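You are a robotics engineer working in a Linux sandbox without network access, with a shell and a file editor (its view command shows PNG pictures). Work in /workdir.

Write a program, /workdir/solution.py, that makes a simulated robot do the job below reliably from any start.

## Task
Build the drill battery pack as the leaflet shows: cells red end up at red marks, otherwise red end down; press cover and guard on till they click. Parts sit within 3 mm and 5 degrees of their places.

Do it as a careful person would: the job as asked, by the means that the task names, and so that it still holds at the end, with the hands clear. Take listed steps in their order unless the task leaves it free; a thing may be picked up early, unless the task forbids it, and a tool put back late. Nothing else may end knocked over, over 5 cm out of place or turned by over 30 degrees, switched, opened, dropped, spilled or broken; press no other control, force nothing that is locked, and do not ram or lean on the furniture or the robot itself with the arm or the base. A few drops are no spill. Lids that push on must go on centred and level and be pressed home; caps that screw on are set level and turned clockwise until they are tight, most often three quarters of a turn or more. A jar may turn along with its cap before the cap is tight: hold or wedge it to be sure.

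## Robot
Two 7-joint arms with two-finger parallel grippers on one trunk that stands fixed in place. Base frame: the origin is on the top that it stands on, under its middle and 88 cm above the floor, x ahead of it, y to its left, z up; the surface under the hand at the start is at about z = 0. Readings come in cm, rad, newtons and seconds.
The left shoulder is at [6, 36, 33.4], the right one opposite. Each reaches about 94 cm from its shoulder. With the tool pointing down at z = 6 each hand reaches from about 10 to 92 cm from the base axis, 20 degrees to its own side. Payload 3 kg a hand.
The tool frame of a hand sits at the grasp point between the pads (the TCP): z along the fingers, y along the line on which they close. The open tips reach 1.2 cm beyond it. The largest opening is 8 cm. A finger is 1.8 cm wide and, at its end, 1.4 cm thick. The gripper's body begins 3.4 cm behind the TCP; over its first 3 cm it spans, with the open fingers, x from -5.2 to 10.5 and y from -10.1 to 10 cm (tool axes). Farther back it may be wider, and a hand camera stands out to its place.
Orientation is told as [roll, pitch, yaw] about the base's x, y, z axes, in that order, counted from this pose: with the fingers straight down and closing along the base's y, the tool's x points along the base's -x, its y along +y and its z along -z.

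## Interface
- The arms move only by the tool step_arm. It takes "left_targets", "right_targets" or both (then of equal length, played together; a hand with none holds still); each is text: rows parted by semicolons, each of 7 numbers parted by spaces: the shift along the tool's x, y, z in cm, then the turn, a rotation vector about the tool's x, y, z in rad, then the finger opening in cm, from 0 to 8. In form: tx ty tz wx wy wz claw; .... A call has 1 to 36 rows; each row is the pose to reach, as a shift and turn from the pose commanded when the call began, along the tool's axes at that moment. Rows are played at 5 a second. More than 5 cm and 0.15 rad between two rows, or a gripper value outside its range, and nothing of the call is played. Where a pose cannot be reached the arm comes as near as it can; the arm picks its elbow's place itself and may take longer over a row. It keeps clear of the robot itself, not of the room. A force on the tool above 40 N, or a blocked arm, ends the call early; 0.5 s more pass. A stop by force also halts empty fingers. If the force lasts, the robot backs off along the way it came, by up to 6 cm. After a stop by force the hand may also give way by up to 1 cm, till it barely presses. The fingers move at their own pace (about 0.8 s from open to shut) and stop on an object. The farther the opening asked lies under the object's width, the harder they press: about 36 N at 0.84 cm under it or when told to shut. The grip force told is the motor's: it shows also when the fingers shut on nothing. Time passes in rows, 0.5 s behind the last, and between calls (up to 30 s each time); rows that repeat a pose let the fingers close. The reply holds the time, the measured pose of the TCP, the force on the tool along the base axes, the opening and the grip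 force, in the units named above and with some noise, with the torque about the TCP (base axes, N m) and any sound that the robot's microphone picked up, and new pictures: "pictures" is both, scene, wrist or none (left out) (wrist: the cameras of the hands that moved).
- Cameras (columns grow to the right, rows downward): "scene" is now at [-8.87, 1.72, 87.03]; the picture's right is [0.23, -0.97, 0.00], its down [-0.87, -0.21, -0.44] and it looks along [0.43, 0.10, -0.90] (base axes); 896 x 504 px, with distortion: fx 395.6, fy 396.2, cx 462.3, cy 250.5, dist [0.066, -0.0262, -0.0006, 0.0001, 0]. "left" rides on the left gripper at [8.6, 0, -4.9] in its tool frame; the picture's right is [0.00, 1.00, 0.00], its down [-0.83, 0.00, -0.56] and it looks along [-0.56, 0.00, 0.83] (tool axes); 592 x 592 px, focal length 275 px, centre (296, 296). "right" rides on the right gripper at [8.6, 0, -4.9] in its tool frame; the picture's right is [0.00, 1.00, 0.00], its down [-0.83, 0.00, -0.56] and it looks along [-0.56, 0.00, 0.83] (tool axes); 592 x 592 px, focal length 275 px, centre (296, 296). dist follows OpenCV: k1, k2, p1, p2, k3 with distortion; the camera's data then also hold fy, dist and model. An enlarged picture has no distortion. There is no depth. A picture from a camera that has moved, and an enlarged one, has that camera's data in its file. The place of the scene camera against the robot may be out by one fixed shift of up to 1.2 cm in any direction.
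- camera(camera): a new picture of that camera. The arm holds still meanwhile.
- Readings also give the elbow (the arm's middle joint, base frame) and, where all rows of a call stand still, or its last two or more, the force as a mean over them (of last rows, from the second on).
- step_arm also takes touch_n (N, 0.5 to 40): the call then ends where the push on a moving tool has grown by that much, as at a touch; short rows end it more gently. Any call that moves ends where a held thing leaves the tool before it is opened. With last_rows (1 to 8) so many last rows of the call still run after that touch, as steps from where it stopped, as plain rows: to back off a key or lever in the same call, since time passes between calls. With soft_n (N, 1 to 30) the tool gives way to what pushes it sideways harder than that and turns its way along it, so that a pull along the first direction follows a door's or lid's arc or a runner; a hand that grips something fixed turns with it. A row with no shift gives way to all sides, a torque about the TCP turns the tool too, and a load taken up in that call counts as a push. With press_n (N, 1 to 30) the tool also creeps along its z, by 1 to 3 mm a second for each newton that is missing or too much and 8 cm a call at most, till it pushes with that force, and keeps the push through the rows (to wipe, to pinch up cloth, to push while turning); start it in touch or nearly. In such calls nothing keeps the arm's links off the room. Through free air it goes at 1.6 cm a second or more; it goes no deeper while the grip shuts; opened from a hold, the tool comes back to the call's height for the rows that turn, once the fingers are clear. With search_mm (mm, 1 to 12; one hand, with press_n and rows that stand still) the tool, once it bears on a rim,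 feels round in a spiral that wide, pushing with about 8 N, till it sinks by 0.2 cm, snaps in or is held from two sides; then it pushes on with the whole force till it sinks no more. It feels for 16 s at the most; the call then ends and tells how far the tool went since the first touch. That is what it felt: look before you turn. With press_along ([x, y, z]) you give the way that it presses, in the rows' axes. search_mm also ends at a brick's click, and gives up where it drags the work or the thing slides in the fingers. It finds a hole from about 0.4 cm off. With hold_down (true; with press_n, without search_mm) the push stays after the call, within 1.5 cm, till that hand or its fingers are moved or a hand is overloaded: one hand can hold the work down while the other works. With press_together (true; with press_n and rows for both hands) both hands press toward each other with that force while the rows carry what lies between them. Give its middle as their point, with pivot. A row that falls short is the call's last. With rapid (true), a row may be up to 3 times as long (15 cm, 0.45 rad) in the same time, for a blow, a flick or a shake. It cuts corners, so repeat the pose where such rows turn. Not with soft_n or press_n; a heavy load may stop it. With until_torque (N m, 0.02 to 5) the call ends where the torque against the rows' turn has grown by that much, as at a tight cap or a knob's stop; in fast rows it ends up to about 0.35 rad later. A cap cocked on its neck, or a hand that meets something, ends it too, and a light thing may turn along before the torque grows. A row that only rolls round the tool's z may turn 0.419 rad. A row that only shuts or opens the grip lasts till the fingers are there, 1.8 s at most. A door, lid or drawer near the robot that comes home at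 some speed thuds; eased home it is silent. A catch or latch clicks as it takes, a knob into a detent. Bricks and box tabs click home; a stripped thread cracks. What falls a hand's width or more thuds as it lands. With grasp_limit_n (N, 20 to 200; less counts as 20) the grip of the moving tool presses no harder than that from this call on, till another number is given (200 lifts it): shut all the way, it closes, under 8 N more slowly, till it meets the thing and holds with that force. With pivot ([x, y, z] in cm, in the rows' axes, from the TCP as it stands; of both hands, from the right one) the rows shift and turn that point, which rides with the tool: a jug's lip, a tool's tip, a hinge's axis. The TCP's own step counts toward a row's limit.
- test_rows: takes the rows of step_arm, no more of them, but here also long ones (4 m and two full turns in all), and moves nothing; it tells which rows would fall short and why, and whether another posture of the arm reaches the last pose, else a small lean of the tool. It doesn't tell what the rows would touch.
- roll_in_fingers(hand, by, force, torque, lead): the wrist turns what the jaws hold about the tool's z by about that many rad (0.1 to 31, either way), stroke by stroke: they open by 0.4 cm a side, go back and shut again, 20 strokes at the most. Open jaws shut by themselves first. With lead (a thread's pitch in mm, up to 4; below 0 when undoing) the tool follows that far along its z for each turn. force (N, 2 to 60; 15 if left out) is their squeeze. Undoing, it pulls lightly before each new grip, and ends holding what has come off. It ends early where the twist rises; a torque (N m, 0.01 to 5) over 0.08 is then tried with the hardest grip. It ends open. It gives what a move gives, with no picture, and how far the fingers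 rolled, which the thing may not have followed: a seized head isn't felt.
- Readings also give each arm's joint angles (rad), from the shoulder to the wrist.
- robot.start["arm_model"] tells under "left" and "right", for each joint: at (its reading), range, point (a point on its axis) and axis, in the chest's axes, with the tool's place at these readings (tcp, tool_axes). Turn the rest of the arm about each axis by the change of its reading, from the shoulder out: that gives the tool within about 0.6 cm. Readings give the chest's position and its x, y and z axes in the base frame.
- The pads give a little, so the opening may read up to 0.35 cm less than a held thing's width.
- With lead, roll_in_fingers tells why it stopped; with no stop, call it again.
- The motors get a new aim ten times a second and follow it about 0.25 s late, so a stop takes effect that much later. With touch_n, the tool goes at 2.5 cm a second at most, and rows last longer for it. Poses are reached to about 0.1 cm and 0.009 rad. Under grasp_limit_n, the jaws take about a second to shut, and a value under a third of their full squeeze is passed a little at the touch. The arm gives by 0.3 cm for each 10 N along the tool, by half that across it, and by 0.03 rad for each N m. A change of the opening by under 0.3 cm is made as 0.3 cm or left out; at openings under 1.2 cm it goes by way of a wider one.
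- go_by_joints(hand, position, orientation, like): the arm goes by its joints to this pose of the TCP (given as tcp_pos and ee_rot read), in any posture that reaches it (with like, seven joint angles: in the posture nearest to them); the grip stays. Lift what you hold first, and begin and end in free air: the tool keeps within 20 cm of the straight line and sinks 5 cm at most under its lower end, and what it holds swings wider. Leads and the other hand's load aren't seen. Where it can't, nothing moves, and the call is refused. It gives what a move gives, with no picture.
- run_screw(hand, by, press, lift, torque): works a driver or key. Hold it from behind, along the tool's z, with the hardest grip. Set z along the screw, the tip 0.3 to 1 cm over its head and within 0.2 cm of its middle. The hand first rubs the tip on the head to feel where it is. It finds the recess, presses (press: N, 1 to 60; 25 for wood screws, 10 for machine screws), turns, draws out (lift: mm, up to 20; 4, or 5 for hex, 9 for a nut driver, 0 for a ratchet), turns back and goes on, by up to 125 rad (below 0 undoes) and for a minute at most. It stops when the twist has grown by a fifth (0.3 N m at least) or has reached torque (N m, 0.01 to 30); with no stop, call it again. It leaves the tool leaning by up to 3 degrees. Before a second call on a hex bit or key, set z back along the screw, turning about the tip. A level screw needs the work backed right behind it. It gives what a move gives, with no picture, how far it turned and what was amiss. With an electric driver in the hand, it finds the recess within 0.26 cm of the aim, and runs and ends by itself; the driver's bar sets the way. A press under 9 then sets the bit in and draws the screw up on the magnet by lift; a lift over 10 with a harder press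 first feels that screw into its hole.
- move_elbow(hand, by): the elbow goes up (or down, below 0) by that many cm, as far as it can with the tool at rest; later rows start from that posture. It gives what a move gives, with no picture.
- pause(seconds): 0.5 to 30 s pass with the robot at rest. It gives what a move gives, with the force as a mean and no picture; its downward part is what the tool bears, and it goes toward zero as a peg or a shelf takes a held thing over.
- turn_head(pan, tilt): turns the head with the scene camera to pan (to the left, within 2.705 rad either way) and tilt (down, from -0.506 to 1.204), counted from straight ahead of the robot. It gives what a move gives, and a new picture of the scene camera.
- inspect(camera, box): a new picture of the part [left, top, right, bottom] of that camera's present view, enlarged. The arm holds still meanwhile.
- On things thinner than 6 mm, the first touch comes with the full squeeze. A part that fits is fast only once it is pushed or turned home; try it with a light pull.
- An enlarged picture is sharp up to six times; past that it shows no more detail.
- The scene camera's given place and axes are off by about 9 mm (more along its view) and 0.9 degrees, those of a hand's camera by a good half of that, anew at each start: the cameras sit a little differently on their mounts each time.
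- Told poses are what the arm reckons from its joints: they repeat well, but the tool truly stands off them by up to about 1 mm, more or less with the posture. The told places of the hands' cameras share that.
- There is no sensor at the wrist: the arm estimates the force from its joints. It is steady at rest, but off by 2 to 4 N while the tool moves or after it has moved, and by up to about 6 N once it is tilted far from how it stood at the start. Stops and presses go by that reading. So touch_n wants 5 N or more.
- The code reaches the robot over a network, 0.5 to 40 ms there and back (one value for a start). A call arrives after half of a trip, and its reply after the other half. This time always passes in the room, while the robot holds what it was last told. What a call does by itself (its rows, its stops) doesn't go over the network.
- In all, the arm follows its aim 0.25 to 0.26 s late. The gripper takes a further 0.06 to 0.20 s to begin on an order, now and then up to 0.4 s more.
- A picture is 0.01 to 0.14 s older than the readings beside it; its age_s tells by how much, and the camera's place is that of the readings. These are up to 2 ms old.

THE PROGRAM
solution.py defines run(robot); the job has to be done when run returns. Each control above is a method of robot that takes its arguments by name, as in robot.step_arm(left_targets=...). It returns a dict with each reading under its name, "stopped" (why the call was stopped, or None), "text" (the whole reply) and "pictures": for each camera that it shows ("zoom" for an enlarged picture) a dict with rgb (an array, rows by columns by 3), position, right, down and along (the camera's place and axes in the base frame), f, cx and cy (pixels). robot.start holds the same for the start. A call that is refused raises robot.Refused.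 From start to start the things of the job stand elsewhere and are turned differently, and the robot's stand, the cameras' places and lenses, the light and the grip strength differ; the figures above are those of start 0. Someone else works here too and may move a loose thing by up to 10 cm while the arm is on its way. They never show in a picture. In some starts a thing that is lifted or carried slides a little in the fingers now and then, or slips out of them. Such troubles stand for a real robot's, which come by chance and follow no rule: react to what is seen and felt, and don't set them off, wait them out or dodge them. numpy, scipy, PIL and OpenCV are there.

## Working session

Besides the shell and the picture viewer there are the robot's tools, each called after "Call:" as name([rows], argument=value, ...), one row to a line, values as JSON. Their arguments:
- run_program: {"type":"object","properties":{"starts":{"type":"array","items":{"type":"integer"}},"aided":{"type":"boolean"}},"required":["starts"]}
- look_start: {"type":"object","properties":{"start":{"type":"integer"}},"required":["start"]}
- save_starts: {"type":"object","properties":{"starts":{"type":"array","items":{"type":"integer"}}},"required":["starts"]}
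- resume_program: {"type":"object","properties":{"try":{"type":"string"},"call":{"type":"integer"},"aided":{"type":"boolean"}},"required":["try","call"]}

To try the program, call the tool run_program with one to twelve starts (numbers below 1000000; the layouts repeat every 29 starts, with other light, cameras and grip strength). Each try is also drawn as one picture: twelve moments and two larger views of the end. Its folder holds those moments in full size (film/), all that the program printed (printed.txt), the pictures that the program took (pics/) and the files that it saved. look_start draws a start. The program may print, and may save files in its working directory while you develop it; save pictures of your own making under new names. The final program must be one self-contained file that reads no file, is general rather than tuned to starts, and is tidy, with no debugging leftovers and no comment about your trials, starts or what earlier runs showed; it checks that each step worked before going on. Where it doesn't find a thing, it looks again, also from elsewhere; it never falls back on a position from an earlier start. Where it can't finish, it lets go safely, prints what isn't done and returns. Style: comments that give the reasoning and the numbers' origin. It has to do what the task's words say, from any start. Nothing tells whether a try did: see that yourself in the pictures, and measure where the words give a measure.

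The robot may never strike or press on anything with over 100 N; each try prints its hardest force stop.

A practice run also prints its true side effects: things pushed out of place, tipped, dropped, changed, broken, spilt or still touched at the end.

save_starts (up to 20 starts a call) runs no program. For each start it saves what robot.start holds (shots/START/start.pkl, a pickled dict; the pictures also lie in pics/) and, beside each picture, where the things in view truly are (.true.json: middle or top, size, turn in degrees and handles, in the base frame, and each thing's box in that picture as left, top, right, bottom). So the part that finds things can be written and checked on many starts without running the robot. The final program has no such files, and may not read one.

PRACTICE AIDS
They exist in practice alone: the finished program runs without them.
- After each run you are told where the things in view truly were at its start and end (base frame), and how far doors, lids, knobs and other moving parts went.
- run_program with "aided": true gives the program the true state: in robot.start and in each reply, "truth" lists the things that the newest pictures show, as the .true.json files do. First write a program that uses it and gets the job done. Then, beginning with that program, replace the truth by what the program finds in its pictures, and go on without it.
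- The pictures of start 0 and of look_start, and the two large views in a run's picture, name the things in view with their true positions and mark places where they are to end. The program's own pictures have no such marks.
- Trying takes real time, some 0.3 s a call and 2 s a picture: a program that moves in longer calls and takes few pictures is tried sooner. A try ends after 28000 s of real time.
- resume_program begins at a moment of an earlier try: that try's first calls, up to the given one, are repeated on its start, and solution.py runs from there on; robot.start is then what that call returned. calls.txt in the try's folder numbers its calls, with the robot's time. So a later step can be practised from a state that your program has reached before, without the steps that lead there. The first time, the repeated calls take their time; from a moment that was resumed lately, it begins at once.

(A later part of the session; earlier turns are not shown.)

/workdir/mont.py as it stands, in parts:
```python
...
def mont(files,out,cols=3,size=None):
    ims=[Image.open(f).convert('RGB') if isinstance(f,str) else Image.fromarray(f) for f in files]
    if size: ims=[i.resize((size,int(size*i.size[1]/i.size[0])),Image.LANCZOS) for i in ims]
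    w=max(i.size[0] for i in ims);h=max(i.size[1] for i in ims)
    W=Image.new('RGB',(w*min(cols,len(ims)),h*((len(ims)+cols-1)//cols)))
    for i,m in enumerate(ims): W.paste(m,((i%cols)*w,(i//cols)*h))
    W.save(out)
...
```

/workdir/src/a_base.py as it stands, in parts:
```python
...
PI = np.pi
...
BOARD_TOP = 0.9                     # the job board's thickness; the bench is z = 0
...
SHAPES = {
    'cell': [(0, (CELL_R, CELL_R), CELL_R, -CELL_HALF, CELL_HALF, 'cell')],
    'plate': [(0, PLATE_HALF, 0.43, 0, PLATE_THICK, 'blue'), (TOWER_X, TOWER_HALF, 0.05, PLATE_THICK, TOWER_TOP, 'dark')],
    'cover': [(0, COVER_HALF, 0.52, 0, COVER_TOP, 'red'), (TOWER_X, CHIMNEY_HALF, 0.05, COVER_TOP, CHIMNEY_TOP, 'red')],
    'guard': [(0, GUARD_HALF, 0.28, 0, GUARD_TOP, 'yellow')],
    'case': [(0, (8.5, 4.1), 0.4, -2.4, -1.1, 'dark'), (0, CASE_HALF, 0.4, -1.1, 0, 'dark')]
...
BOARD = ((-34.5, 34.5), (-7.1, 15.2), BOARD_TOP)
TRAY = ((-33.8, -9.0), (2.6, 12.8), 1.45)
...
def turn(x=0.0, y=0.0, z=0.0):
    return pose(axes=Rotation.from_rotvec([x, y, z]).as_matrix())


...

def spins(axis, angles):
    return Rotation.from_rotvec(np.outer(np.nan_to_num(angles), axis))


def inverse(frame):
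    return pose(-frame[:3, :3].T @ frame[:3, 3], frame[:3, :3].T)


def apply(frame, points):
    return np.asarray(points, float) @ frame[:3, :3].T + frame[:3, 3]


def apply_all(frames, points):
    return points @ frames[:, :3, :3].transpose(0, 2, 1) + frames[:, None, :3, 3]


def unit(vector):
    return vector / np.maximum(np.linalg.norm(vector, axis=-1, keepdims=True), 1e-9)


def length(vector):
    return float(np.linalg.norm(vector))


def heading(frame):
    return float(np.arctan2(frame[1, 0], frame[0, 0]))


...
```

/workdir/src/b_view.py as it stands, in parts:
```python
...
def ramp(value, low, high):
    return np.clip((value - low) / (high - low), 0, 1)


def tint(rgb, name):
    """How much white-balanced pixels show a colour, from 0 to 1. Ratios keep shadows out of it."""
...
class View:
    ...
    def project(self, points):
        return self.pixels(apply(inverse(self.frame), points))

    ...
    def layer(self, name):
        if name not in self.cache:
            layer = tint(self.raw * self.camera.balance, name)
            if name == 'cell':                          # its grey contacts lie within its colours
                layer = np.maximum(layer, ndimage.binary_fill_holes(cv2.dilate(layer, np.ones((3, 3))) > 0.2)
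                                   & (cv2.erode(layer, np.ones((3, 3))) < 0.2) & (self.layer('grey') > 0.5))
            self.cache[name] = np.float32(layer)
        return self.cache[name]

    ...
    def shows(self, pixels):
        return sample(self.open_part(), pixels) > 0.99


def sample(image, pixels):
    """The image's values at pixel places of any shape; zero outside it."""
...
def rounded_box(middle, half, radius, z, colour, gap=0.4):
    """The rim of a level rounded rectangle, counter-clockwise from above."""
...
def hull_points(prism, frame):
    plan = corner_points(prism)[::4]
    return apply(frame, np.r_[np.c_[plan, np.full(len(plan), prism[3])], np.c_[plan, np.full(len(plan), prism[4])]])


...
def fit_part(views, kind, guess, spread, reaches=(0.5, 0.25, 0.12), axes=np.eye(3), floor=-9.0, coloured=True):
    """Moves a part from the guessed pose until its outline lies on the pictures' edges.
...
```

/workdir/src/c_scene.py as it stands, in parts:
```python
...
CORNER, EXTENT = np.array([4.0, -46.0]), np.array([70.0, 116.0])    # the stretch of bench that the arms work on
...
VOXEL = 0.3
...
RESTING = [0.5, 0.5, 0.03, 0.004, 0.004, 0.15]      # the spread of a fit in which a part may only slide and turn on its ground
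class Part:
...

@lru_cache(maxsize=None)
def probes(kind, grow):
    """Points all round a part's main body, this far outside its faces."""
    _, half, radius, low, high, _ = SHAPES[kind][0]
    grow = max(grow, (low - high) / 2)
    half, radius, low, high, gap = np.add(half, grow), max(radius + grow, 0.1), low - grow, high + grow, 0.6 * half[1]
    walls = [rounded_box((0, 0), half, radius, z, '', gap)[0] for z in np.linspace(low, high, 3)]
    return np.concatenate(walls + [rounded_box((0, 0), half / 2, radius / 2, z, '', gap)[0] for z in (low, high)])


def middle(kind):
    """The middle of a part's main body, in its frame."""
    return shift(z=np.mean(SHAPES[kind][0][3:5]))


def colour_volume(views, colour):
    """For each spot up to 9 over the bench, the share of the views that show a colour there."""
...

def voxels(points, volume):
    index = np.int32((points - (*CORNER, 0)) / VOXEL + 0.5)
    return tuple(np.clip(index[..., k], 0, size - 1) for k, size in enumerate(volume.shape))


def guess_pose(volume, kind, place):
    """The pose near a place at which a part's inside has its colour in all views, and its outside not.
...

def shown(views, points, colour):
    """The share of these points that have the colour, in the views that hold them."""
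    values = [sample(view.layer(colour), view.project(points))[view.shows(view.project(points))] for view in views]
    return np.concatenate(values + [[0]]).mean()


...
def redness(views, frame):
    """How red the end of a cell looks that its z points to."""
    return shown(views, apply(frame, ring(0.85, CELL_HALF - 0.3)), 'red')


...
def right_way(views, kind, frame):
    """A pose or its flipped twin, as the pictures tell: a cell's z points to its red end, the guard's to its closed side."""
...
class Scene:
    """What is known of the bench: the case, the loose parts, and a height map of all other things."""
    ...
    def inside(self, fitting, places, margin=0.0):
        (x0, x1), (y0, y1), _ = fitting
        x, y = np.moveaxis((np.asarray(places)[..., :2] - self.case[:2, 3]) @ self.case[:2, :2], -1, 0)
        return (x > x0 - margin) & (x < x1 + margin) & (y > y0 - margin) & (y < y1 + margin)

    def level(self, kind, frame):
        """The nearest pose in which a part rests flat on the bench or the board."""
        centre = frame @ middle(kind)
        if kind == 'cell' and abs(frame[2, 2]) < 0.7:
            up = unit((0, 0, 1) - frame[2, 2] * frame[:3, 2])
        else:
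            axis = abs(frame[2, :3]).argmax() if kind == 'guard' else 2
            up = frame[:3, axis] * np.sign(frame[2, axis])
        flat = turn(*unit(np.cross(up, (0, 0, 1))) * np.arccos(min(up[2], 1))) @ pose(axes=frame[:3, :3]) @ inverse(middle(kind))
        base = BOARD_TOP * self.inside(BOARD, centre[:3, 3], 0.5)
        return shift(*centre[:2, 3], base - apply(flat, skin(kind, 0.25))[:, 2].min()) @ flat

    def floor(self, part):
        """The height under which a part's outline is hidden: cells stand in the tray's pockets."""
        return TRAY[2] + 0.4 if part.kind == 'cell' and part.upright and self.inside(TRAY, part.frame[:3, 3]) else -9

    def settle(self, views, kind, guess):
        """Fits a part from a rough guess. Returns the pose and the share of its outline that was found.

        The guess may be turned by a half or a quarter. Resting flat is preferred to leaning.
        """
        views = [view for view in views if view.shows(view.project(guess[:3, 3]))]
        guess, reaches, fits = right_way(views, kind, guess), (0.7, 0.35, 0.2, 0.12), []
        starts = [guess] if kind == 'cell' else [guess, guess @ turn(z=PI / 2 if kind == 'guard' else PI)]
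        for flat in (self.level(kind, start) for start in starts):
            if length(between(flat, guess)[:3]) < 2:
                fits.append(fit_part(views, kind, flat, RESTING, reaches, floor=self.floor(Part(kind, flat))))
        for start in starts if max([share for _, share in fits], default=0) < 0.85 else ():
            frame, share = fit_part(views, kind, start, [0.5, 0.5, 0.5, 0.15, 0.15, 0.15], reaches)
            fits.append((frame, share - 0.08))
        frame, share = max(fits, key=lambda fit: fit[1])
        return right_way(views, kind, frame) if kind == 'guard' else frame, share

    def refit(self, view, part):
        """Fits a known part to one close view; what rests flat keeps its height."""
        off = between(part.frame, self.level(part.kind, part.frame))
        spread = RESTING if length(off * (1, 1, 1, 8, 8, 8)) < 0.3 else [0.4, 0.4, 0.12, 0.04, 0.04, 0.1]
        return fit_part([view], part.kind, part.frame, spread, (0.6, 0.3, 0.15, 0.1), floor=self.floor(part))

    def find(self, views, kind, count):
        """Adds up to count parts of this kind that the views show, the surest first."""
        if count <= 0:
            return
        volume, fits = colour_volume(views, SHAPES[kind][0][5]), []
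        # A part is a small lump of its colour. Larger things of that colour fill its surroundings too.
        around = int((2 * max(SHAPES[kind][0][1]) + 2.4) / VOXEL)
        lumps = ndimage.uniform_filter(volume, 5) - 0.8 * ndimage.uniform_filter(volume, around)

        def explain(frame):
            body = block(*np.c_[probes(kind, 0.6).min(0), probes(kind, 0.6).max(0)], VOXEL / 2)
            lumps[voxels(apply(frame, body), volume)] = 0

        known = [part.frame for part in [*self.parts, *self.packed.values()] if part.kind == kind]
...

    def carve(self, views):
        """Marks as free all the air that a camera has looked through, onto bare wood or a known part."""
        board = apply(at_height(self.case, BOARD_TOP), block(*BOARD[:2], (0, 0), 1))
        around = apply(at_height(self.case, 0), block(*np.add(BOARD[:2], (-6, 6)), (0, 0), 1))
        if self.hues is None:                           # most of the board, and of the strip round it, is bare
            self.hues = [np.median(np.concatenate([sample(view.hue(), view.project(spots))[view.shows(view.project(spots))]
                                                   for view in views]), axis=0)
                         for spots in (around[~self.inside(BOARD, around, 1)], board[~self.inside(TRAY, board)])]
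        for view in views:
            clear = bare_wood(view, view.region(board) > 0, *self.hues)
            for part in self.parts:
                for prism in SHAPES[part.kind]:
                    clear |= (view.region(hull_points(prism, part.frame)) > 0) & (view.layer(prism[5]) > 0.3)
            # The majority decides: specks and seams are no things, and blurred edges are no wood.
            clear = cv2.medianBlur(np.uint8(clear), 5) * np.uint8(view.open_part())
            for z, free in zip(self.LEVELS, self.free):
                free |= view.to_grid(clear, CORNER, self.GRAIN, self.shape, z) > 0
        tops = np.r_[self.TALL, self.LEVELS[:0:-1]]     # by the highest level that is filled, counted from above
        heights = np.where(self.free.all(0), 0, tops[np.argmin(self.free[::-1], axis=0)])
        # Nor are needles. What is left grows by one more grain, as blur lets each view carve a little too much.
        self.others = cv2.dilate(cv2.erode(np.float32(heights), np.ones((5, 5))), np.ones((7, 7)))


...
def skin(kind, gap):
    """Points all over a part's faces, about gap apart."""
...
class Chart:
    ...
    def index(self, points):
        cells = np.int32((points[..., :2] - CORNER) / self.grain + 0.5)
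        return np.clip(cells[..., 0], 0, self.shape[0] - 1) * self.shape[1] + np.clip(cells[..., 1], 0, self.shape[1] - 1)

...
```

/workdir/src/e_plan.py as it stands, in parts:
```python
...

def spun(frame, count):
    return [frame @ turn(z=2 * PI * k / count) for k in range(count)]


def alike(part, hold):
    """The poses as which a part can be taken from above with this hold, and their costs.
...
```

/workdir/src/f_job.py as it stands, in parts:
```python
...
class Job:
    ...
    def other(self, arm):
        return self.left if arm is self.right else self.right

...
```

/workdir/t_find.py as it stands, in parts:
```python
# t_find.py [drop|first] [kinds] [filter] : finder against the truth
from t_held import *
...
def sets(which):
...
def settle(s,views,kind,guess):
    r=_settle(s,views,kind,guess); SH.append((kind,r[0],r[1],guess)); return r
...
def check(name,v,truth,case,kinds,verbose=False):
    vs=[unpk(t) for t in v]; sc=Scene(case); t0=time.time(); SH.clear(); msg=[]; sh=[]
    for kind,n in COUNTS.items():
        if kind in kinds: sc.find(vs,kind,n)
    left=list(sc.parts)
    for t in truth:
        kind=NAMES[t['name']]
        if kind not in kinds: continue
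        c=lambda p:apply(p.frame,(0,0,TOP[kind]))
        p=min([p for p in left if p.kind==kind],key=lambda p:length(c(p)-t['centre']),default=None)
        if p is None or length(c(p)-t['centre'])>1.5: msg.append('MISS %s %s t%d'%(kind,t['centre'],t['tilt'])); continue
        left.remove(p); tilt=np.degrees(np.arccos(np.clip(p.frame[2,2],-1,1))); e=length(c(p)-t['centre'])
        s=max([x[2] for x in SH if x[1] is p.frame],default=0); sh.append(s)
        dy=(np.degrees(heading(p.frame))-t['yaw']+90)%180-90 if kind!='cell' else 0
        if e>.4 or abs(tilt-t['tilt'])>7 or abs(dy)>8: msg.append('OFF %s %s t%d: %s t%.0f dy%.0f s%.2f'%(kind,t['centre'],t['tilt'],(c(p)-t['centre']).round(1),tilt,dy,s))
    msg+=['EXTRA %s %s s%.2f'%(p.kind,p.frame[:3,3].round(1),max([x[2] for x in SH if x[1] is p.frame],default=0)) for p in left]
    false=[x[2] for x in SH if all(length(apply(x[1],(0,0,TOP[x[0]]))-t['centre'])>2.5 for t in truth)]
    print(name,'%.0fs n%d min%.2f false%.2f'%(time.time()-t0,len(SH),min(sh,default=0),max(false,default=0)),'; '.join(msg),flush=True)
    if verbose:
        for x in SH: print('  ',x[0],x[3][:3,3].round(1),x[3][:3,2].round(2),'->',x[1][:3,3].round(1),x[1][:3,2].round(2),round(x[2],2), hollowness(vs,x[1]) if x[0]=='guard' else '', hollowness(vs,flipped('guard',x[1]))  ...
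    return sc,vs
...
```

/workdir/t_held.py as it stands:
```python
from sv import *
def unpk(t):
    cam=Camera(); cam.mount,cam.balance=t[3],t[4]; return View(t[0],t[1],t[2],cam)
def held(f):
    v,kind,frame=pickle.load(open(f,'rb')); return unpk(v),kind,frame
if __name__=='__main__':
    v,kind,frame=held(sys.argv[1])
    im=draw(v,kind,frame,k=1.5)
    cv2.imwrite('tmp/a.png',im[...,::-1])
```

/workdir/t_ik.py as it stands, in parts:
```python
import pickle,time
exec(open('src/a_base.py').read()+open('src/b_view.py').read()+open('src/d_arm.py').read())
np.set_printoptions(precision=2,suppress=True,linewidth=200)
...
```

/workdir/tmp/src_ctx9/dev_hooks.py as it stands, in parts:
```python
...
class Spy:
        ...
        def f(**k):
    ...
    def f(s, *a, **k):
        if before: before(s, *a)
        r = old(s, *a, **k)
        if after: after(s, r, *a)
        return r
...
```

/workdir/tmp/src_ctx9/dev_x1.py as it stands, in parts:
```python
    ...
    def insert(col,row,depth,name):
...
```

```bash
cd /workdir && cat > tmp/lv.py <<'E'
import sys; sys.path.insert(0,'/workdir')
from t_find import *
ims=[]
for a in sys.argv[1:]:
    which,name,kind,x,y,z=a.split(','); p=np.array([x,y,z],float)
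    _,v,truth,case=next(s for s in sets(which) if name in s[0]); vs=[unpk(t) for t in v]
    vol=colour_volume(vs,SHAPES[kind][0][5]); i,j,k=voxels(p,vol)
    around = int((2 * max(SHAPES[kind][0][1]) + 2.4) / VOXEL)
    lumps = ndimage.uniform_filter(vol, 5) - 0.8 * ndimage.uniform_filter(vol, around)
    print(a,'vol',vol[i,j,k].round(2),'lump',lumps[i-3:i+4,j-3:j+4].max().round(2),'nviews',sum(bool(w.shows(w.project(p))) for w in vs), 'better', (ndimage.label(lumps>lumps[i-3:i+4,j-3:j+4].max())[1]))
    g=guess_pose(vol,kind,p); print('  guess',apply(g,middle(kind)[:3,3]).round(1),g[:3,2].round(2),round(heading(g),2)); f,s=Scene(case).settle(vs,kind,g); print('  fit',f[:3,3].round(1),f[:3,2].round(2),round(heading(f),2),s)
    for sl in (vol[i-15:i+15,j-15:j+15,k],vol[i-15:i+15,j,::-1].T,vol[i,j-15:j+15,::-1].T):
        ims.append(cv2.resize(np.uint8(255*np.dstack([sl]*3)),(180,180),interpolation=cv2.INTER_NEAREST))
mont(ims,'tmp/a.png',6)
E
python tmp/lv.py first,034_start10,guard,41.9,-7.6,1.7 first,034_start8,guard,27.7,-3.7,1.7 first,034_start7,cover,39,-17.6,3.4 drop,034_start0/drop0,cell,38.5,29.2,3.1 drop,034_start10/drop2,cell,29.9,7.6,4.3 drop,034_start4/drop2,cell,27,7.3,5.5 first,033_start176,cell,46,14.9,1.1 drop,034_start9/drop0,guard,46.3,36.2,0.8 
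```

```text
first,034_start10,guard,41.9,-7.6,1.7 vol 0.73 lump 0.65 nviews 10 better 0
  guess [41.8 -7.   1. ] [ 0.15 -0.83  0.53] 1.95
  fit [41.7 -6.5  0.6] [ 0.1  -0.84  0.54] 1.62 0.3932006125574272
first,034_start8,guard,27.7,-3.7,1.7 vol 0.98 lump 0.71 nviews 11 better 0
  guess [27.7 -4.   2.1] [-0.05  0.63 -0.77] 1.58
  fit [27.7 -3.7  0.9] [-0. -0.  1.] -3.1 0.8240469208211144
first,034_start7,cover,39,-17.6,3.4 vol 1.0 lump 0.67 nviews 8 better 16
  guess [ 39.2 -17.5   3.4] [-0.16 -0.01  0.99] 1.62
  fit [ 39.  -17.6   0.9] [-0. -0.  1.] 1.61 0.9049699617695248
drop,034_start0/drop0,cell,38.5,29.2,3.1 vol 1.0 lump 0.68 nviews 9 better 7
  guess [37.1 28.2  2.5] [ 0.84  0.54 -0.08] 2.54
  fit [37.2 28.2  2.6] [0.83 0.55 0.01] 2.11 0.25027522935779817
drop,034_start10/drop2,cell,29.9,7.6,4.3 vol 1.0 lump 0.5 nviews 9 better 21
  guess [28.9  7.8  3.9] [-0.98  0.16 -0.11] -1.7
  fit [28.9  7.7  2. ] [-1.    0.07  0.  ] -1.64 0.37966101694915255
drop,034_start4/drop2,cell,27,7.3,5.5 vol 0.94 lump 0.57 nviews 9 better 13
  guess [26.9  7.3  5.2] [0.37 0.57 0.74] -1.76
  fit [27.2  7.7  5.3] [-0.41 -0.54 -0.74] -1.8 0.26448818897637794
first,033_start176,cell,46,14.9,1.1 vol 0.91 lump 0.67 nviews 12 better 10
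  guess [45.4 14.9 -0.5] [-0.15 -0.    0.99] 0.77
  fit [45.4 15.   0.1] [ 0.19 -0.02 -0.98] 0.79 0.21597701149425286
drop,034_start9/drop0,guard,46.3,36.2,0.8 vol 0.99 lump 0.69 nviews 9 better 0
  guess [46.3 36.  -0.1] [ 0.8  -0.53  0.29] 3.08
  fit [45.7 36.7  0.4] [ 0.7  -0.5   0.52] -2.18 0.6681617647058824
```

View /workdir/tmp/a.png

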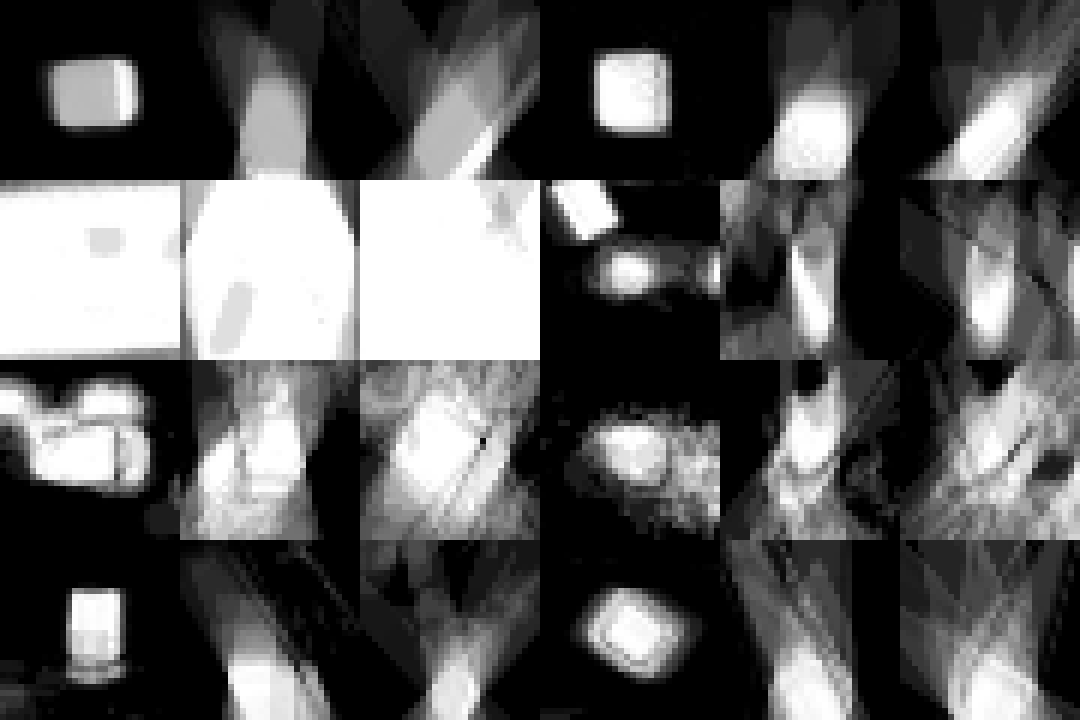

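```bash
cd /workdir && python - <<'E'
s=open('src/c_scene.py').read()
a=s.index('@lru_cache(maxsize=None)\ndef probes'); b=s.index('def middle(kind)')
s=s[:a]+'''def probes(kind, grow):
    """A few rings of points round a part's main body, this far outside its walls."""
    _, half, radius, low, high, _ = SHAPES[kind][0]
    heights = np.linspace(low + 0.2 * (high - low), high - 0.1, 2 if high - low < 2 else 3)
    return np.concatenate([rounded_box((0, 0), np.add(half, grow), max(radius + grow, 0), z, '', 0.6 * half[1])[0]
                           for z in heights])


'''+s[b:]
a=s.index('def voxels(points'); b=s.index('def shown(views')
s=s[:a]+'''def contrast(views, bodies, colour, width):
    """For a batch of convex point sets, how much more of a colour lies this far inside their silhouettes than outside."""
    ways, total = np.array([way[:2, 0] for way in spun(np.eye(4), 12)]).T, 0
    for view in views:
        spots = view.project(bodies)
        corners = np.take_along_axis(spots, (spots @ ways).argmax(1)[..., None], 1)
        outline = np.concatenate([corners, (corners + np.roll(corners, 1, 1)) / 2], 1)
        out = unit(outline - outline.mean(1, keepdims=True)) * width * view.focal / length(view.frame[:3, 3] - bodies[0, 0])
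        total += (sample(view.layer(colour), outline - out) - 0.7 * sample(view.layer(colour), outline + out)).mean(1)
    return total


'''+s[b:]
a=s.index('    def level(self'); b=s.index('    def carve(self')
s=s[:a]+'''    def floor(self, part):
        """The height under which a part's outline is hidden: cells stand in the tray's pockets."""
        return TRAY[2] + 0.4 if part.kind == 'cell' and part.upright and self.inside(TRAY, part.frame[:3, 3]) else -9

    def guess_pose(self, views, kind, place, flat):
        """A rough pose for a part near a place, by a random search that narrows round by round.

        It either rests flat on the bench or the board, or anyhow and at any height, as after a fall.
        """
        random, prism, count = np.random.default_rng(0), SHAPES[kind][0], 300 if flat else 900
        size, body = prism[1][0], apply(inverse(middle(kind)), hull_points(prism, np.eye(4))[::3])
        rests = {'cell': [(0, 0, 0), (PI / 2, 0, 0)], 'guard': [(0, 0, 0), (PI / 2, 0, 0), (0, PI / 2, 0)]}.get(kind, [(0, 0, 0)])
        turns = spins((0, 0, 1), random.uniform(-PI, PI, count)) * Rotation.from_rotvec(np.resize(rests, (count, 3)))
        places = place + random.normal(size=(count, 3)) * 0.3 * size
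        frames = np.tile(np.eye(4), (count, 1, 1))
        for noise in (0.6, 0.45, 0.3, 0.2, 0.15, 0.1):
            jolts = random.normal(size=(2, count, 3)) * noise
            turns = Rotation.from_rotvec(jolts[0] / size * (not flat, not flat, 1)) * turns
            frames[:, :3, :3], frames[:, :3, 3] = turns.as_matrix(), places + jolts[1]
            bodies = apply_all(frames, body)
            gaps = (bodies[..., 2] - BOARD_TOP * self.inside(BOARD, bodies)).min(1)
            frames[:, 2, 3] -= gaps if flat else np.minimum(gaps, 0)
            scores = contrast(views, apply_all(frames, body), prism[5], noise + 0.1)
            scores[np.linalg.norm(frames[:, :2, 3] - place[:2], axis=1) > 0.6 * size + 1] = 0   # that would be a neighbour
            best = np.resize(np.argsort(-scores)[:count // 15], count)
            turns, places = turns[best], frames[best, :3, 3]
        return frames[best[0]] @ inverse(middle(kind))

    def settle(self, views, kind, place):
        """Fits a part near a place. Returns the pose and the share of its outline that was found.

        The guess may be turned by a half or a quarter. Resting flat is preferred to leaning.
        """
        views, best = [view for view in views if view.shows(view.project(place))], (None, -1)
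        for flat, spread, penalty in ((True, RESTING, 0), (False, [0.5, 0.5, 0.5, 0.15, 0.15, 0.15], 0.05)):
            if best[1] > 0.85:
                break
            guess = right_way(views, kind, self.guess_pose(views, kind, place, flat))
            for start in [guess] if kind == 'cell' else [guess, guess @ turn(z=PI / 2 if kind == 'guard' else PI)]:
                frame, share = fit_part(views, kind, start, spread, (0.5, 0.3, 0.2, 0.12), floor=self.floor(Part(kind, start)))
                best = max(best, (frame, share - penalty), key=lambda fit: fit[1])
        return (right_way(views, kind, best[0]), best[1]) if kind == 'guard' else best

    def refit(self, view, part):
        """Fits a known part to one close view; what rests flat keeps its height."""
        flat = abs(part.frame[2, :3]).max() > 0.9998 or part.kind == 'cell' and abs(part.frame[2, 2]) < 0.02
        spread = RESTING if flat else [0.4, 0.4, 0.12, 0.04, 0.04, 0.1]
        return fit_part([view], part.kind, part.frame, spread, (0.6, 0.3, 0.15, 0.1), floor=self.floor(part))

    def find(self, views, kind, count):
        """Adds up to count parts of this kind that the views show, the surest first."""
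        if count <= 0:
            return
        # A part is a small lump of its colour. Larger things of that colour fill its surroundings too.
        volume, size = colour_volume(views, SHAPES[kind][0][5]), SHAPES[kind][0][1]
        lumps = (ndimage.uniform_filter(volume, (int(1.4 * size[1] / VOXEL),) * 2 + (5,))
                 - 0.8 * ndimage.uniform_filter(volume, int((2 * size[0] + 2.4) / VOXEL)))
        places = np.moveaxis(np.indices(volume.shape, np.float32), 0, -1) * VOXEL + np.float32((*CORNER, 0))

        def explain(frame):
            body = skin(kind, 0.8)
            lumps[(abs(apply(inverse(frame), places) - (body.max(0) + body.min(0)) / 2) < np.ptp(body, axis=0) / 2 + 0.6).all(-1)] = 0

        known, fits = [part.frame for part in [*self.parts, *self.packed.values()] if part.kind == kind], []
        for frame in known:
            explain(frame)
        for _ in range(count + 12):
            if lumps.max() < 0.3 or sum(share > 0.7 for _, share in fits) == count:
                break
            place = places.reshape(-1, 3)[lumps.argmax()]
            lumps[np.linalg.norm((places - place) * (1, 1, 0.5), axis=-1) < size[1] + 0.3] = 0
            if kind == 'cell' and shown(views, place + probes(kind, -0.3), 'green') < 0.04:
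                continue
            frame, share = self.settle(views, kind, place)
            if kind == 'cell' and frame[2, 2] > -0.7 and redness(views, frame) < 0.3:
                continue
            if share > (0.45 if kind == 'cell' else 0.55):  # wrong guesses score about 0.3, right ones 0.8
                fits.append((frame, share))
                explain(frame)
        for frame, _ in sorted(fits, key=lambda fit: -fit[1]):
            if count > 0 and all(length(frame[:3, 3] - other[:3, 3]) > 1.9 for other in known):
                self.parts.append(Part(kind, frame))
                known.append(frame)
                count -= 1

'''+s[b:]
open('src/c_scene.py','w').write(s)
s=open('src/e_plan.py').read()
sp='''def spun(frame, count):
    return [frame @ turn(z=2 * PI * k / count) for k in range(count)]


'''
s=s.replace(sp,''); open('src/e_plan.py','w').write(s)
s=open('src/a_base.py').read(); s=s.replace('def spins(axis',sp+'def spins(axis'); open('src/a_base.py','w').write(s)
s=open('src/b_view.py').read()
s=s.replace("""            layer = tint(self.raw * self.camera.balance, name)
""","""            layer = tint(self.raw * self.camera.balance, name)
            if name != 'dark':                          # in the case's pockets the grain takes on all colours
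                layer = layer * ramp(self.raw.max(2), 22, 40)
""")
open('src/b_view.py','w').write(s)
s=open('t_find.py').read()
s=s.replace("x[3][:3,3].round(1),x[3][:3,2].round(2)","x[3].round(1)")
open('t_find.py','w').write(s)
E
export OMP_NUM_THREADS=1; (timeout 570 python t_find.py drop all > tmp/f1.txt 2>&1 &) ; timeout 570 python t_find.py first all > tmp/f2.txt 2>&1; cat tmp/f1.txt tmp/f2.txt | cut -c1-420
```

```text
034_start0/drop0.pkl 14s n13 min0.70 false0.00 
034_start0/drop2.pkl 17s n21 min0.49 false0.53 OFF cell [29.5, 17.5, 4.3] t67: [-0.3  0.9 -0.5] t106 dy0 s0.49
034_start0/drop4.pkl 15s n18 min0.48 false0.49 OFF cell [29.5, 17.5, 4.3] t68: [-0.3  0.9 -0.7] t112 dy0 s0.48
034_start10/drop0.pkl 19s n16 min0.65 false0.44 
034_start10/drop2.pkl 15s n18 min0.70 false0.56 MISS cell [29.9, 7.6, 4.3] t116
034_start10/drop4.pkl 18s n17 min0.69 false0.61 MISS cell [29.9, 7.6, 4.2] t116; OFF cell [34.2, 15.9, 3.6] t180: [-0.   0.  -0.6] t180 dy0 s0.85; EXTRA cell [59.2 31.8  8.3] s0.61
034_start16/drop0.pkl 13s n15 min0.55 false0.47 MISS cell [30.3, 49.4, 2.2] t0
034_start16/drop2.pkl 17s n16 min0.55 false0.49 
034_start16/drop4.pkl 18s n17 min0.61 false0.56 
034_start17/drop0.pkl 14s n19 min0.62 false0.53 
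034_start17/drop2.pkl 16s n20 min0.70 false0.53 MISS cell [71.3, 28.5, 1.1] t90
034_start17/drop4.pkl 14s n19 min0.71 false0.53 MISS cell [71.3, 28.5, 1.1] t90
034_start4/drop0.pkl 15s n15 min0.61 false0.47 MISS cell [37.0, 12.9, 3.1] t0
034_start4/drop2.pkl 21s n20 min0.70 false0.50 MISS cell [27.0, 7.3, 5.5] t180; MISS cell [37.0, 12.9, 3.1] t0
034_start4/drop4.pkl 29s n28 min0.70 false0.54 MISS cell [27.0, 7.3, 5.5] t180; MISS cell [37.0, 12.9, 3.1] t0; EXTRA cell [61.4 41.4  4.7] s0.54
034_start7/drop0.pkl 15s n17 min0.51 false0.53 
034_start7/drop2.pkl 15s n17 min0.60 false0.51 
034_start7/drop4.pkl 18s n16 min0.64 false0.47 MISS cell [38.5, 24.4, 3.1] t180
034_start8/drop0.pkl 14s n13 min0.73 false0.00 
034_start8/drop2.pkl 14s n15 min0.74 false0.45 MISS cell [25.7, 10.0, 4.3] t120
034_start8/drop4.pkl 15s n16 min0.74 false0.44 MISS cell [25.7, 10.0, 4.3] t120
034_start9/drop0.pkl 14s n17 min0.69 false0.47 
034_start9/drop2.pkl 15s n17 min0.70 false0.56 
034_start9/drop4.pkl 12s n13 min0.73 false0.00 
034_start9 21s n18 min0.67 false0.41 
034_start8 18s n13 min0.70 false0.00 OFF guard [27.7, -3.7, 1.7] t0: [0.  0.1 0.1] t14 dy-1 s0.86
034_start7 18s n16 min0.53 false0.52 MISS cell [38.5, 34.8, 3.1] t0; EXTRA cell [63.6 33.5  2. ] s0.52
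034_start4 22s n13 min0.56 false0.40 MISS cell [37.0, 12.9, 3.1] t0
034_start17 20s n16 min0.70 false0.49 
034_start16 15s n16 min0.61 false0.51 MISS cell [39.9, 16.2, 3.1] t0
034_start10 18s n15 min0.71 false0.42 MISS cell [41.6, 35.7, 3.1] t0
034_start0 14s n13 min0.73 false0.00 
033_start202 20s n19 min0.65 false0.41 
033_start201 14s n14 min0.68 false0.42 
033_start200 20s n18 min0.63 false0.36 
033_start194 22s n16 min0.70 false0.50 
033_start193 21s n21 min0.65 false0.53 
033_start188 18s n13 min0.76 false0.00 
033_start187 17s n15 min0.64 false0.45 
033_start182 22s n15 min0.78 false0.45 OFF guard [27.7, -3.7, 1.7] t0: [0.1 0.1 0.2] t14 dy-1 s0.84
033_start177 24s n18 min0.72 false0.43 
033_start176 21s n16 min0.65 false0.39 
033_start175 14s n14 min0.70 false0.45 MISS cell [44.2, 44.4, 2.2] t0
033_start174 16s n17 min0.63 false0.45 
029_start173 21s n15 min0.61 false0.41 
029_start172 18s n15 min0.73 false0.39 
029_start171 18s n15 min0.63 false0.42 
029_start167 19s n18 min0.68 false0.43 
029_start165 16s n14 min0.73 false0.35 
029_start159 16s n16 min0.60 false0.43 
029_start158 14s n15 min0.70 false0.36 
029_start148 14s n15 min0.64 false0.40 
026_start136 14s n13 min0.71 false0.00 
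026_start124 16s n13 min0.71 false0.41 MISS cell [37.4, 13.2, 3.1] t0; OFF guard [27.7, -3.7, 1.7] t0: [0.1 0.1 0.2] t14 dy-1 s0.83
026_start119 17s n19 min0.54 false0.42 
```

```bash
cd /workdir && cat > tmp/lv.py <<'E'
import sys; sys.path.insert(0,'/workdir')
from t_find import *
ims=[]
for a in sys.argv[1:]:
    which,name,kind,x,y,z=a.split(','); p=np.array([x,y,z],float)
    _,v,truth,case=next(s for s in sets(which) if name in s[0]); vs=[unpk(t) for t in v]; sc=Scene(case)
    volume, size = colour_volume(vs, SHAPES[kind][0][5]), SHAPES[kind][0][1]
    lumps = (ndimage.uniform_filter(volume, (int(1.4 * size[1] / VOXEL),) * 2 + (5,)) - 0.8 * ndimage.uniform_filter(volume, int((2 * size[0] + 2.4) / VOXEL)))
    i,j,k=np.int32((p-(*CORNER,0))/VOXEL+.5); sub=lumps[i-4:i+5,j-4:j+5]; pk=(np.array(np.unravel_index(sub.argmax(),sub.shape))+(i-4,j-4,0))*VOXEL+(*CORNER,0)
    vs=[w for w in vs if w.shows(w.project(p))]
    print(a,'lump',sub.max().round(2),pk,'n',len(vs),'green',shown(vs,pk+probes(kind,-.3),'green').round(2))
    for flat in (True,False):
        g=right_way(vs,kind,sc.guess_pose(vs,kind,pk,flat)); f,s=fit_part(vs,kind,g,RESTING if flat else [.5,.5,.5,.15,.15,.15],(.5,.3,.2,.12))
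        print('  guess',apply(g,middle(kind)[:3,3]).round(1),g[:3,2].round(2),'fit',f[:3,3].round(1),f[:3,2].round(2),round(s,2))
    for w in vs[:8:2]:
        a_,b_=np.int32(w.project(p)); pad=lambda im:cv2.resize(cv2.copyMakeBorder(im,35,35,35,35,cv2.BORDER_CONSTANT)[b_:b_+70,a_:a_+70],None,fx=2,fy=2)
        ims+=[pad(w.raw),pad(np.dstack([np.uint8(255*w.layer(SHAPES[kind][0][5]))]*3))]
mont(ims,'tmp/a.png',8)
E
python tmp/lv.py first,034_start4,cell,37,12.9,3.1 first,034_start7,cell,38.5,34.8,3.1 drop,034_start7/drop4,cell,38.5,24.4,3.1 drop,034_start10/drop2,cell,29.9,7.6,4.3 drop,034_start4/drop2,cell,27,7.3,5.5 drop,034_start0/drop2,cell,29.5,17.5,4.3 drop,034_start8/drop2,cell,25.7,10,4.3 first,034_start8,guard,27.7,-3.7,1.7
```

```text
first,034_start4,cell,37,12.9,3.1 lump 0.77 [37.  12.8  4.8] n 11 green 0.01
  guess [36.9 13.   3. ] [0. 0. 1.] fit [37.  12.9  3. ] [0. 0. 1.] 0.77
  guess [37.1 12.9  3.2] [-0.08  0.06  0.99] fit [37.  12.9  3. ] [0.01 0.   1.  ] 0.76
first,034_start7,cell,38.5,34.8,3.1 lump 0.76 [38.5 35.   4.8] n 11 green 0.03
  guess [38.5 34.9  3.1] [0. 0. 1.] fit [38.6 34.9  3. ] [-0. -0.  1.] 0.67
  guess [38.5 35.   3.2] [-0.03 -0.07  1.  ] fit [38.6 34.9  3. ] [-0.01 -0.    1.  ] 0.68
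drop,034_start7/drop4,cell,38.5,24.4,3.1 lump 0.64 [38.5 24.5  2.4] n 9 green 0.53
  guess [37.  24.1  2. ] [ 0.91  0.41 -0.  ] fit [37.2 23.9  2. ] [0.92 0.39 0.  ] 0.24
  guess [37.1 23.9  2.4] [-0.91 -0.34 -0.21] fit [37.1 23.9  2.4] [-0.93 -0.37 -0.06] 0.23
drop,034_start10/drop2,cell,29.9,7.6,4.3 lump 0.51 [30.4  6.5  4.8] n 9 green 0.66
  guess [29.9  7.6  3. ] [-0.  0. -1.] fit [29.9  7.4  3. ] [ 0.  0. -1.] 0.21
  guess [30.   8.   4.2] [ 0.    0.93 -0.36] fit [29.9  7.5  4.3] [-0.01  0.91 -0.41] 0.75
drop,034_start4/drop2,cell,27,7.3,5.5 lump 0.58 [26.8  7.1  5.1] n 9 green 0.6
  guess [26.6  8.   3. ] [ 0. -0. -1.] fit [26.7  8.   3.1] [ 0. -0. -1.] 0.22
  guess [26.9  7.5  4.1] [-0.21 -0.15 -0.97] fit [27.   7.3  4.7] [-0.06  0.03 -1.  ] 0.48
drop,034_start0/drop2,cell,29.5,17.5,4.3 lump 0.6 [30.4 18.8  3.9] n 9 green 0.7
  guess [29.9 17.5  3.1] [ 0.  0. -1.] fit [29.7 17.7  3.1] [ 0. -0. -1.] 0.35
  guess [29.  18.7  3.6] [-0.92  0.   -0.4 ] fit [29.2 18.4  3.6] [-0.9  -0.13 -0.42] 0.56
drop,034_start8/drop2,cell,25.7,10,4.3 lump 0.48 [25.6  9.2  5.4] n 9 green 0.63
  guess [25.5  8.6  3. ] [-0.  0. -1.] fit [25.7  8.9  3. ] [-0.  0. -1.] 0.4
  guess [26.7 10.3  3.5] [ 0.89  0.39 -0.22] fit [26.7 10.2  3.5] [ 0.92  0.27 -0.27] 0.43
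first,034_start8,guard,27.7,-3.7,1.7 lump 0.7 [28.3 -3.4  2.4] n 11 green 0.0
  guess [27.7 -3.7  1.7] [0. 0. 1.] fit [27.7 -3.7  0.9] [-0. -0.  1.] 0.83
  guess [27.8 -3.7  1.9] [-0.03 -0.12  0.99] fit [27.8 -3.5  1.1] [-0.01 -0.23  0.97] 0.91
```

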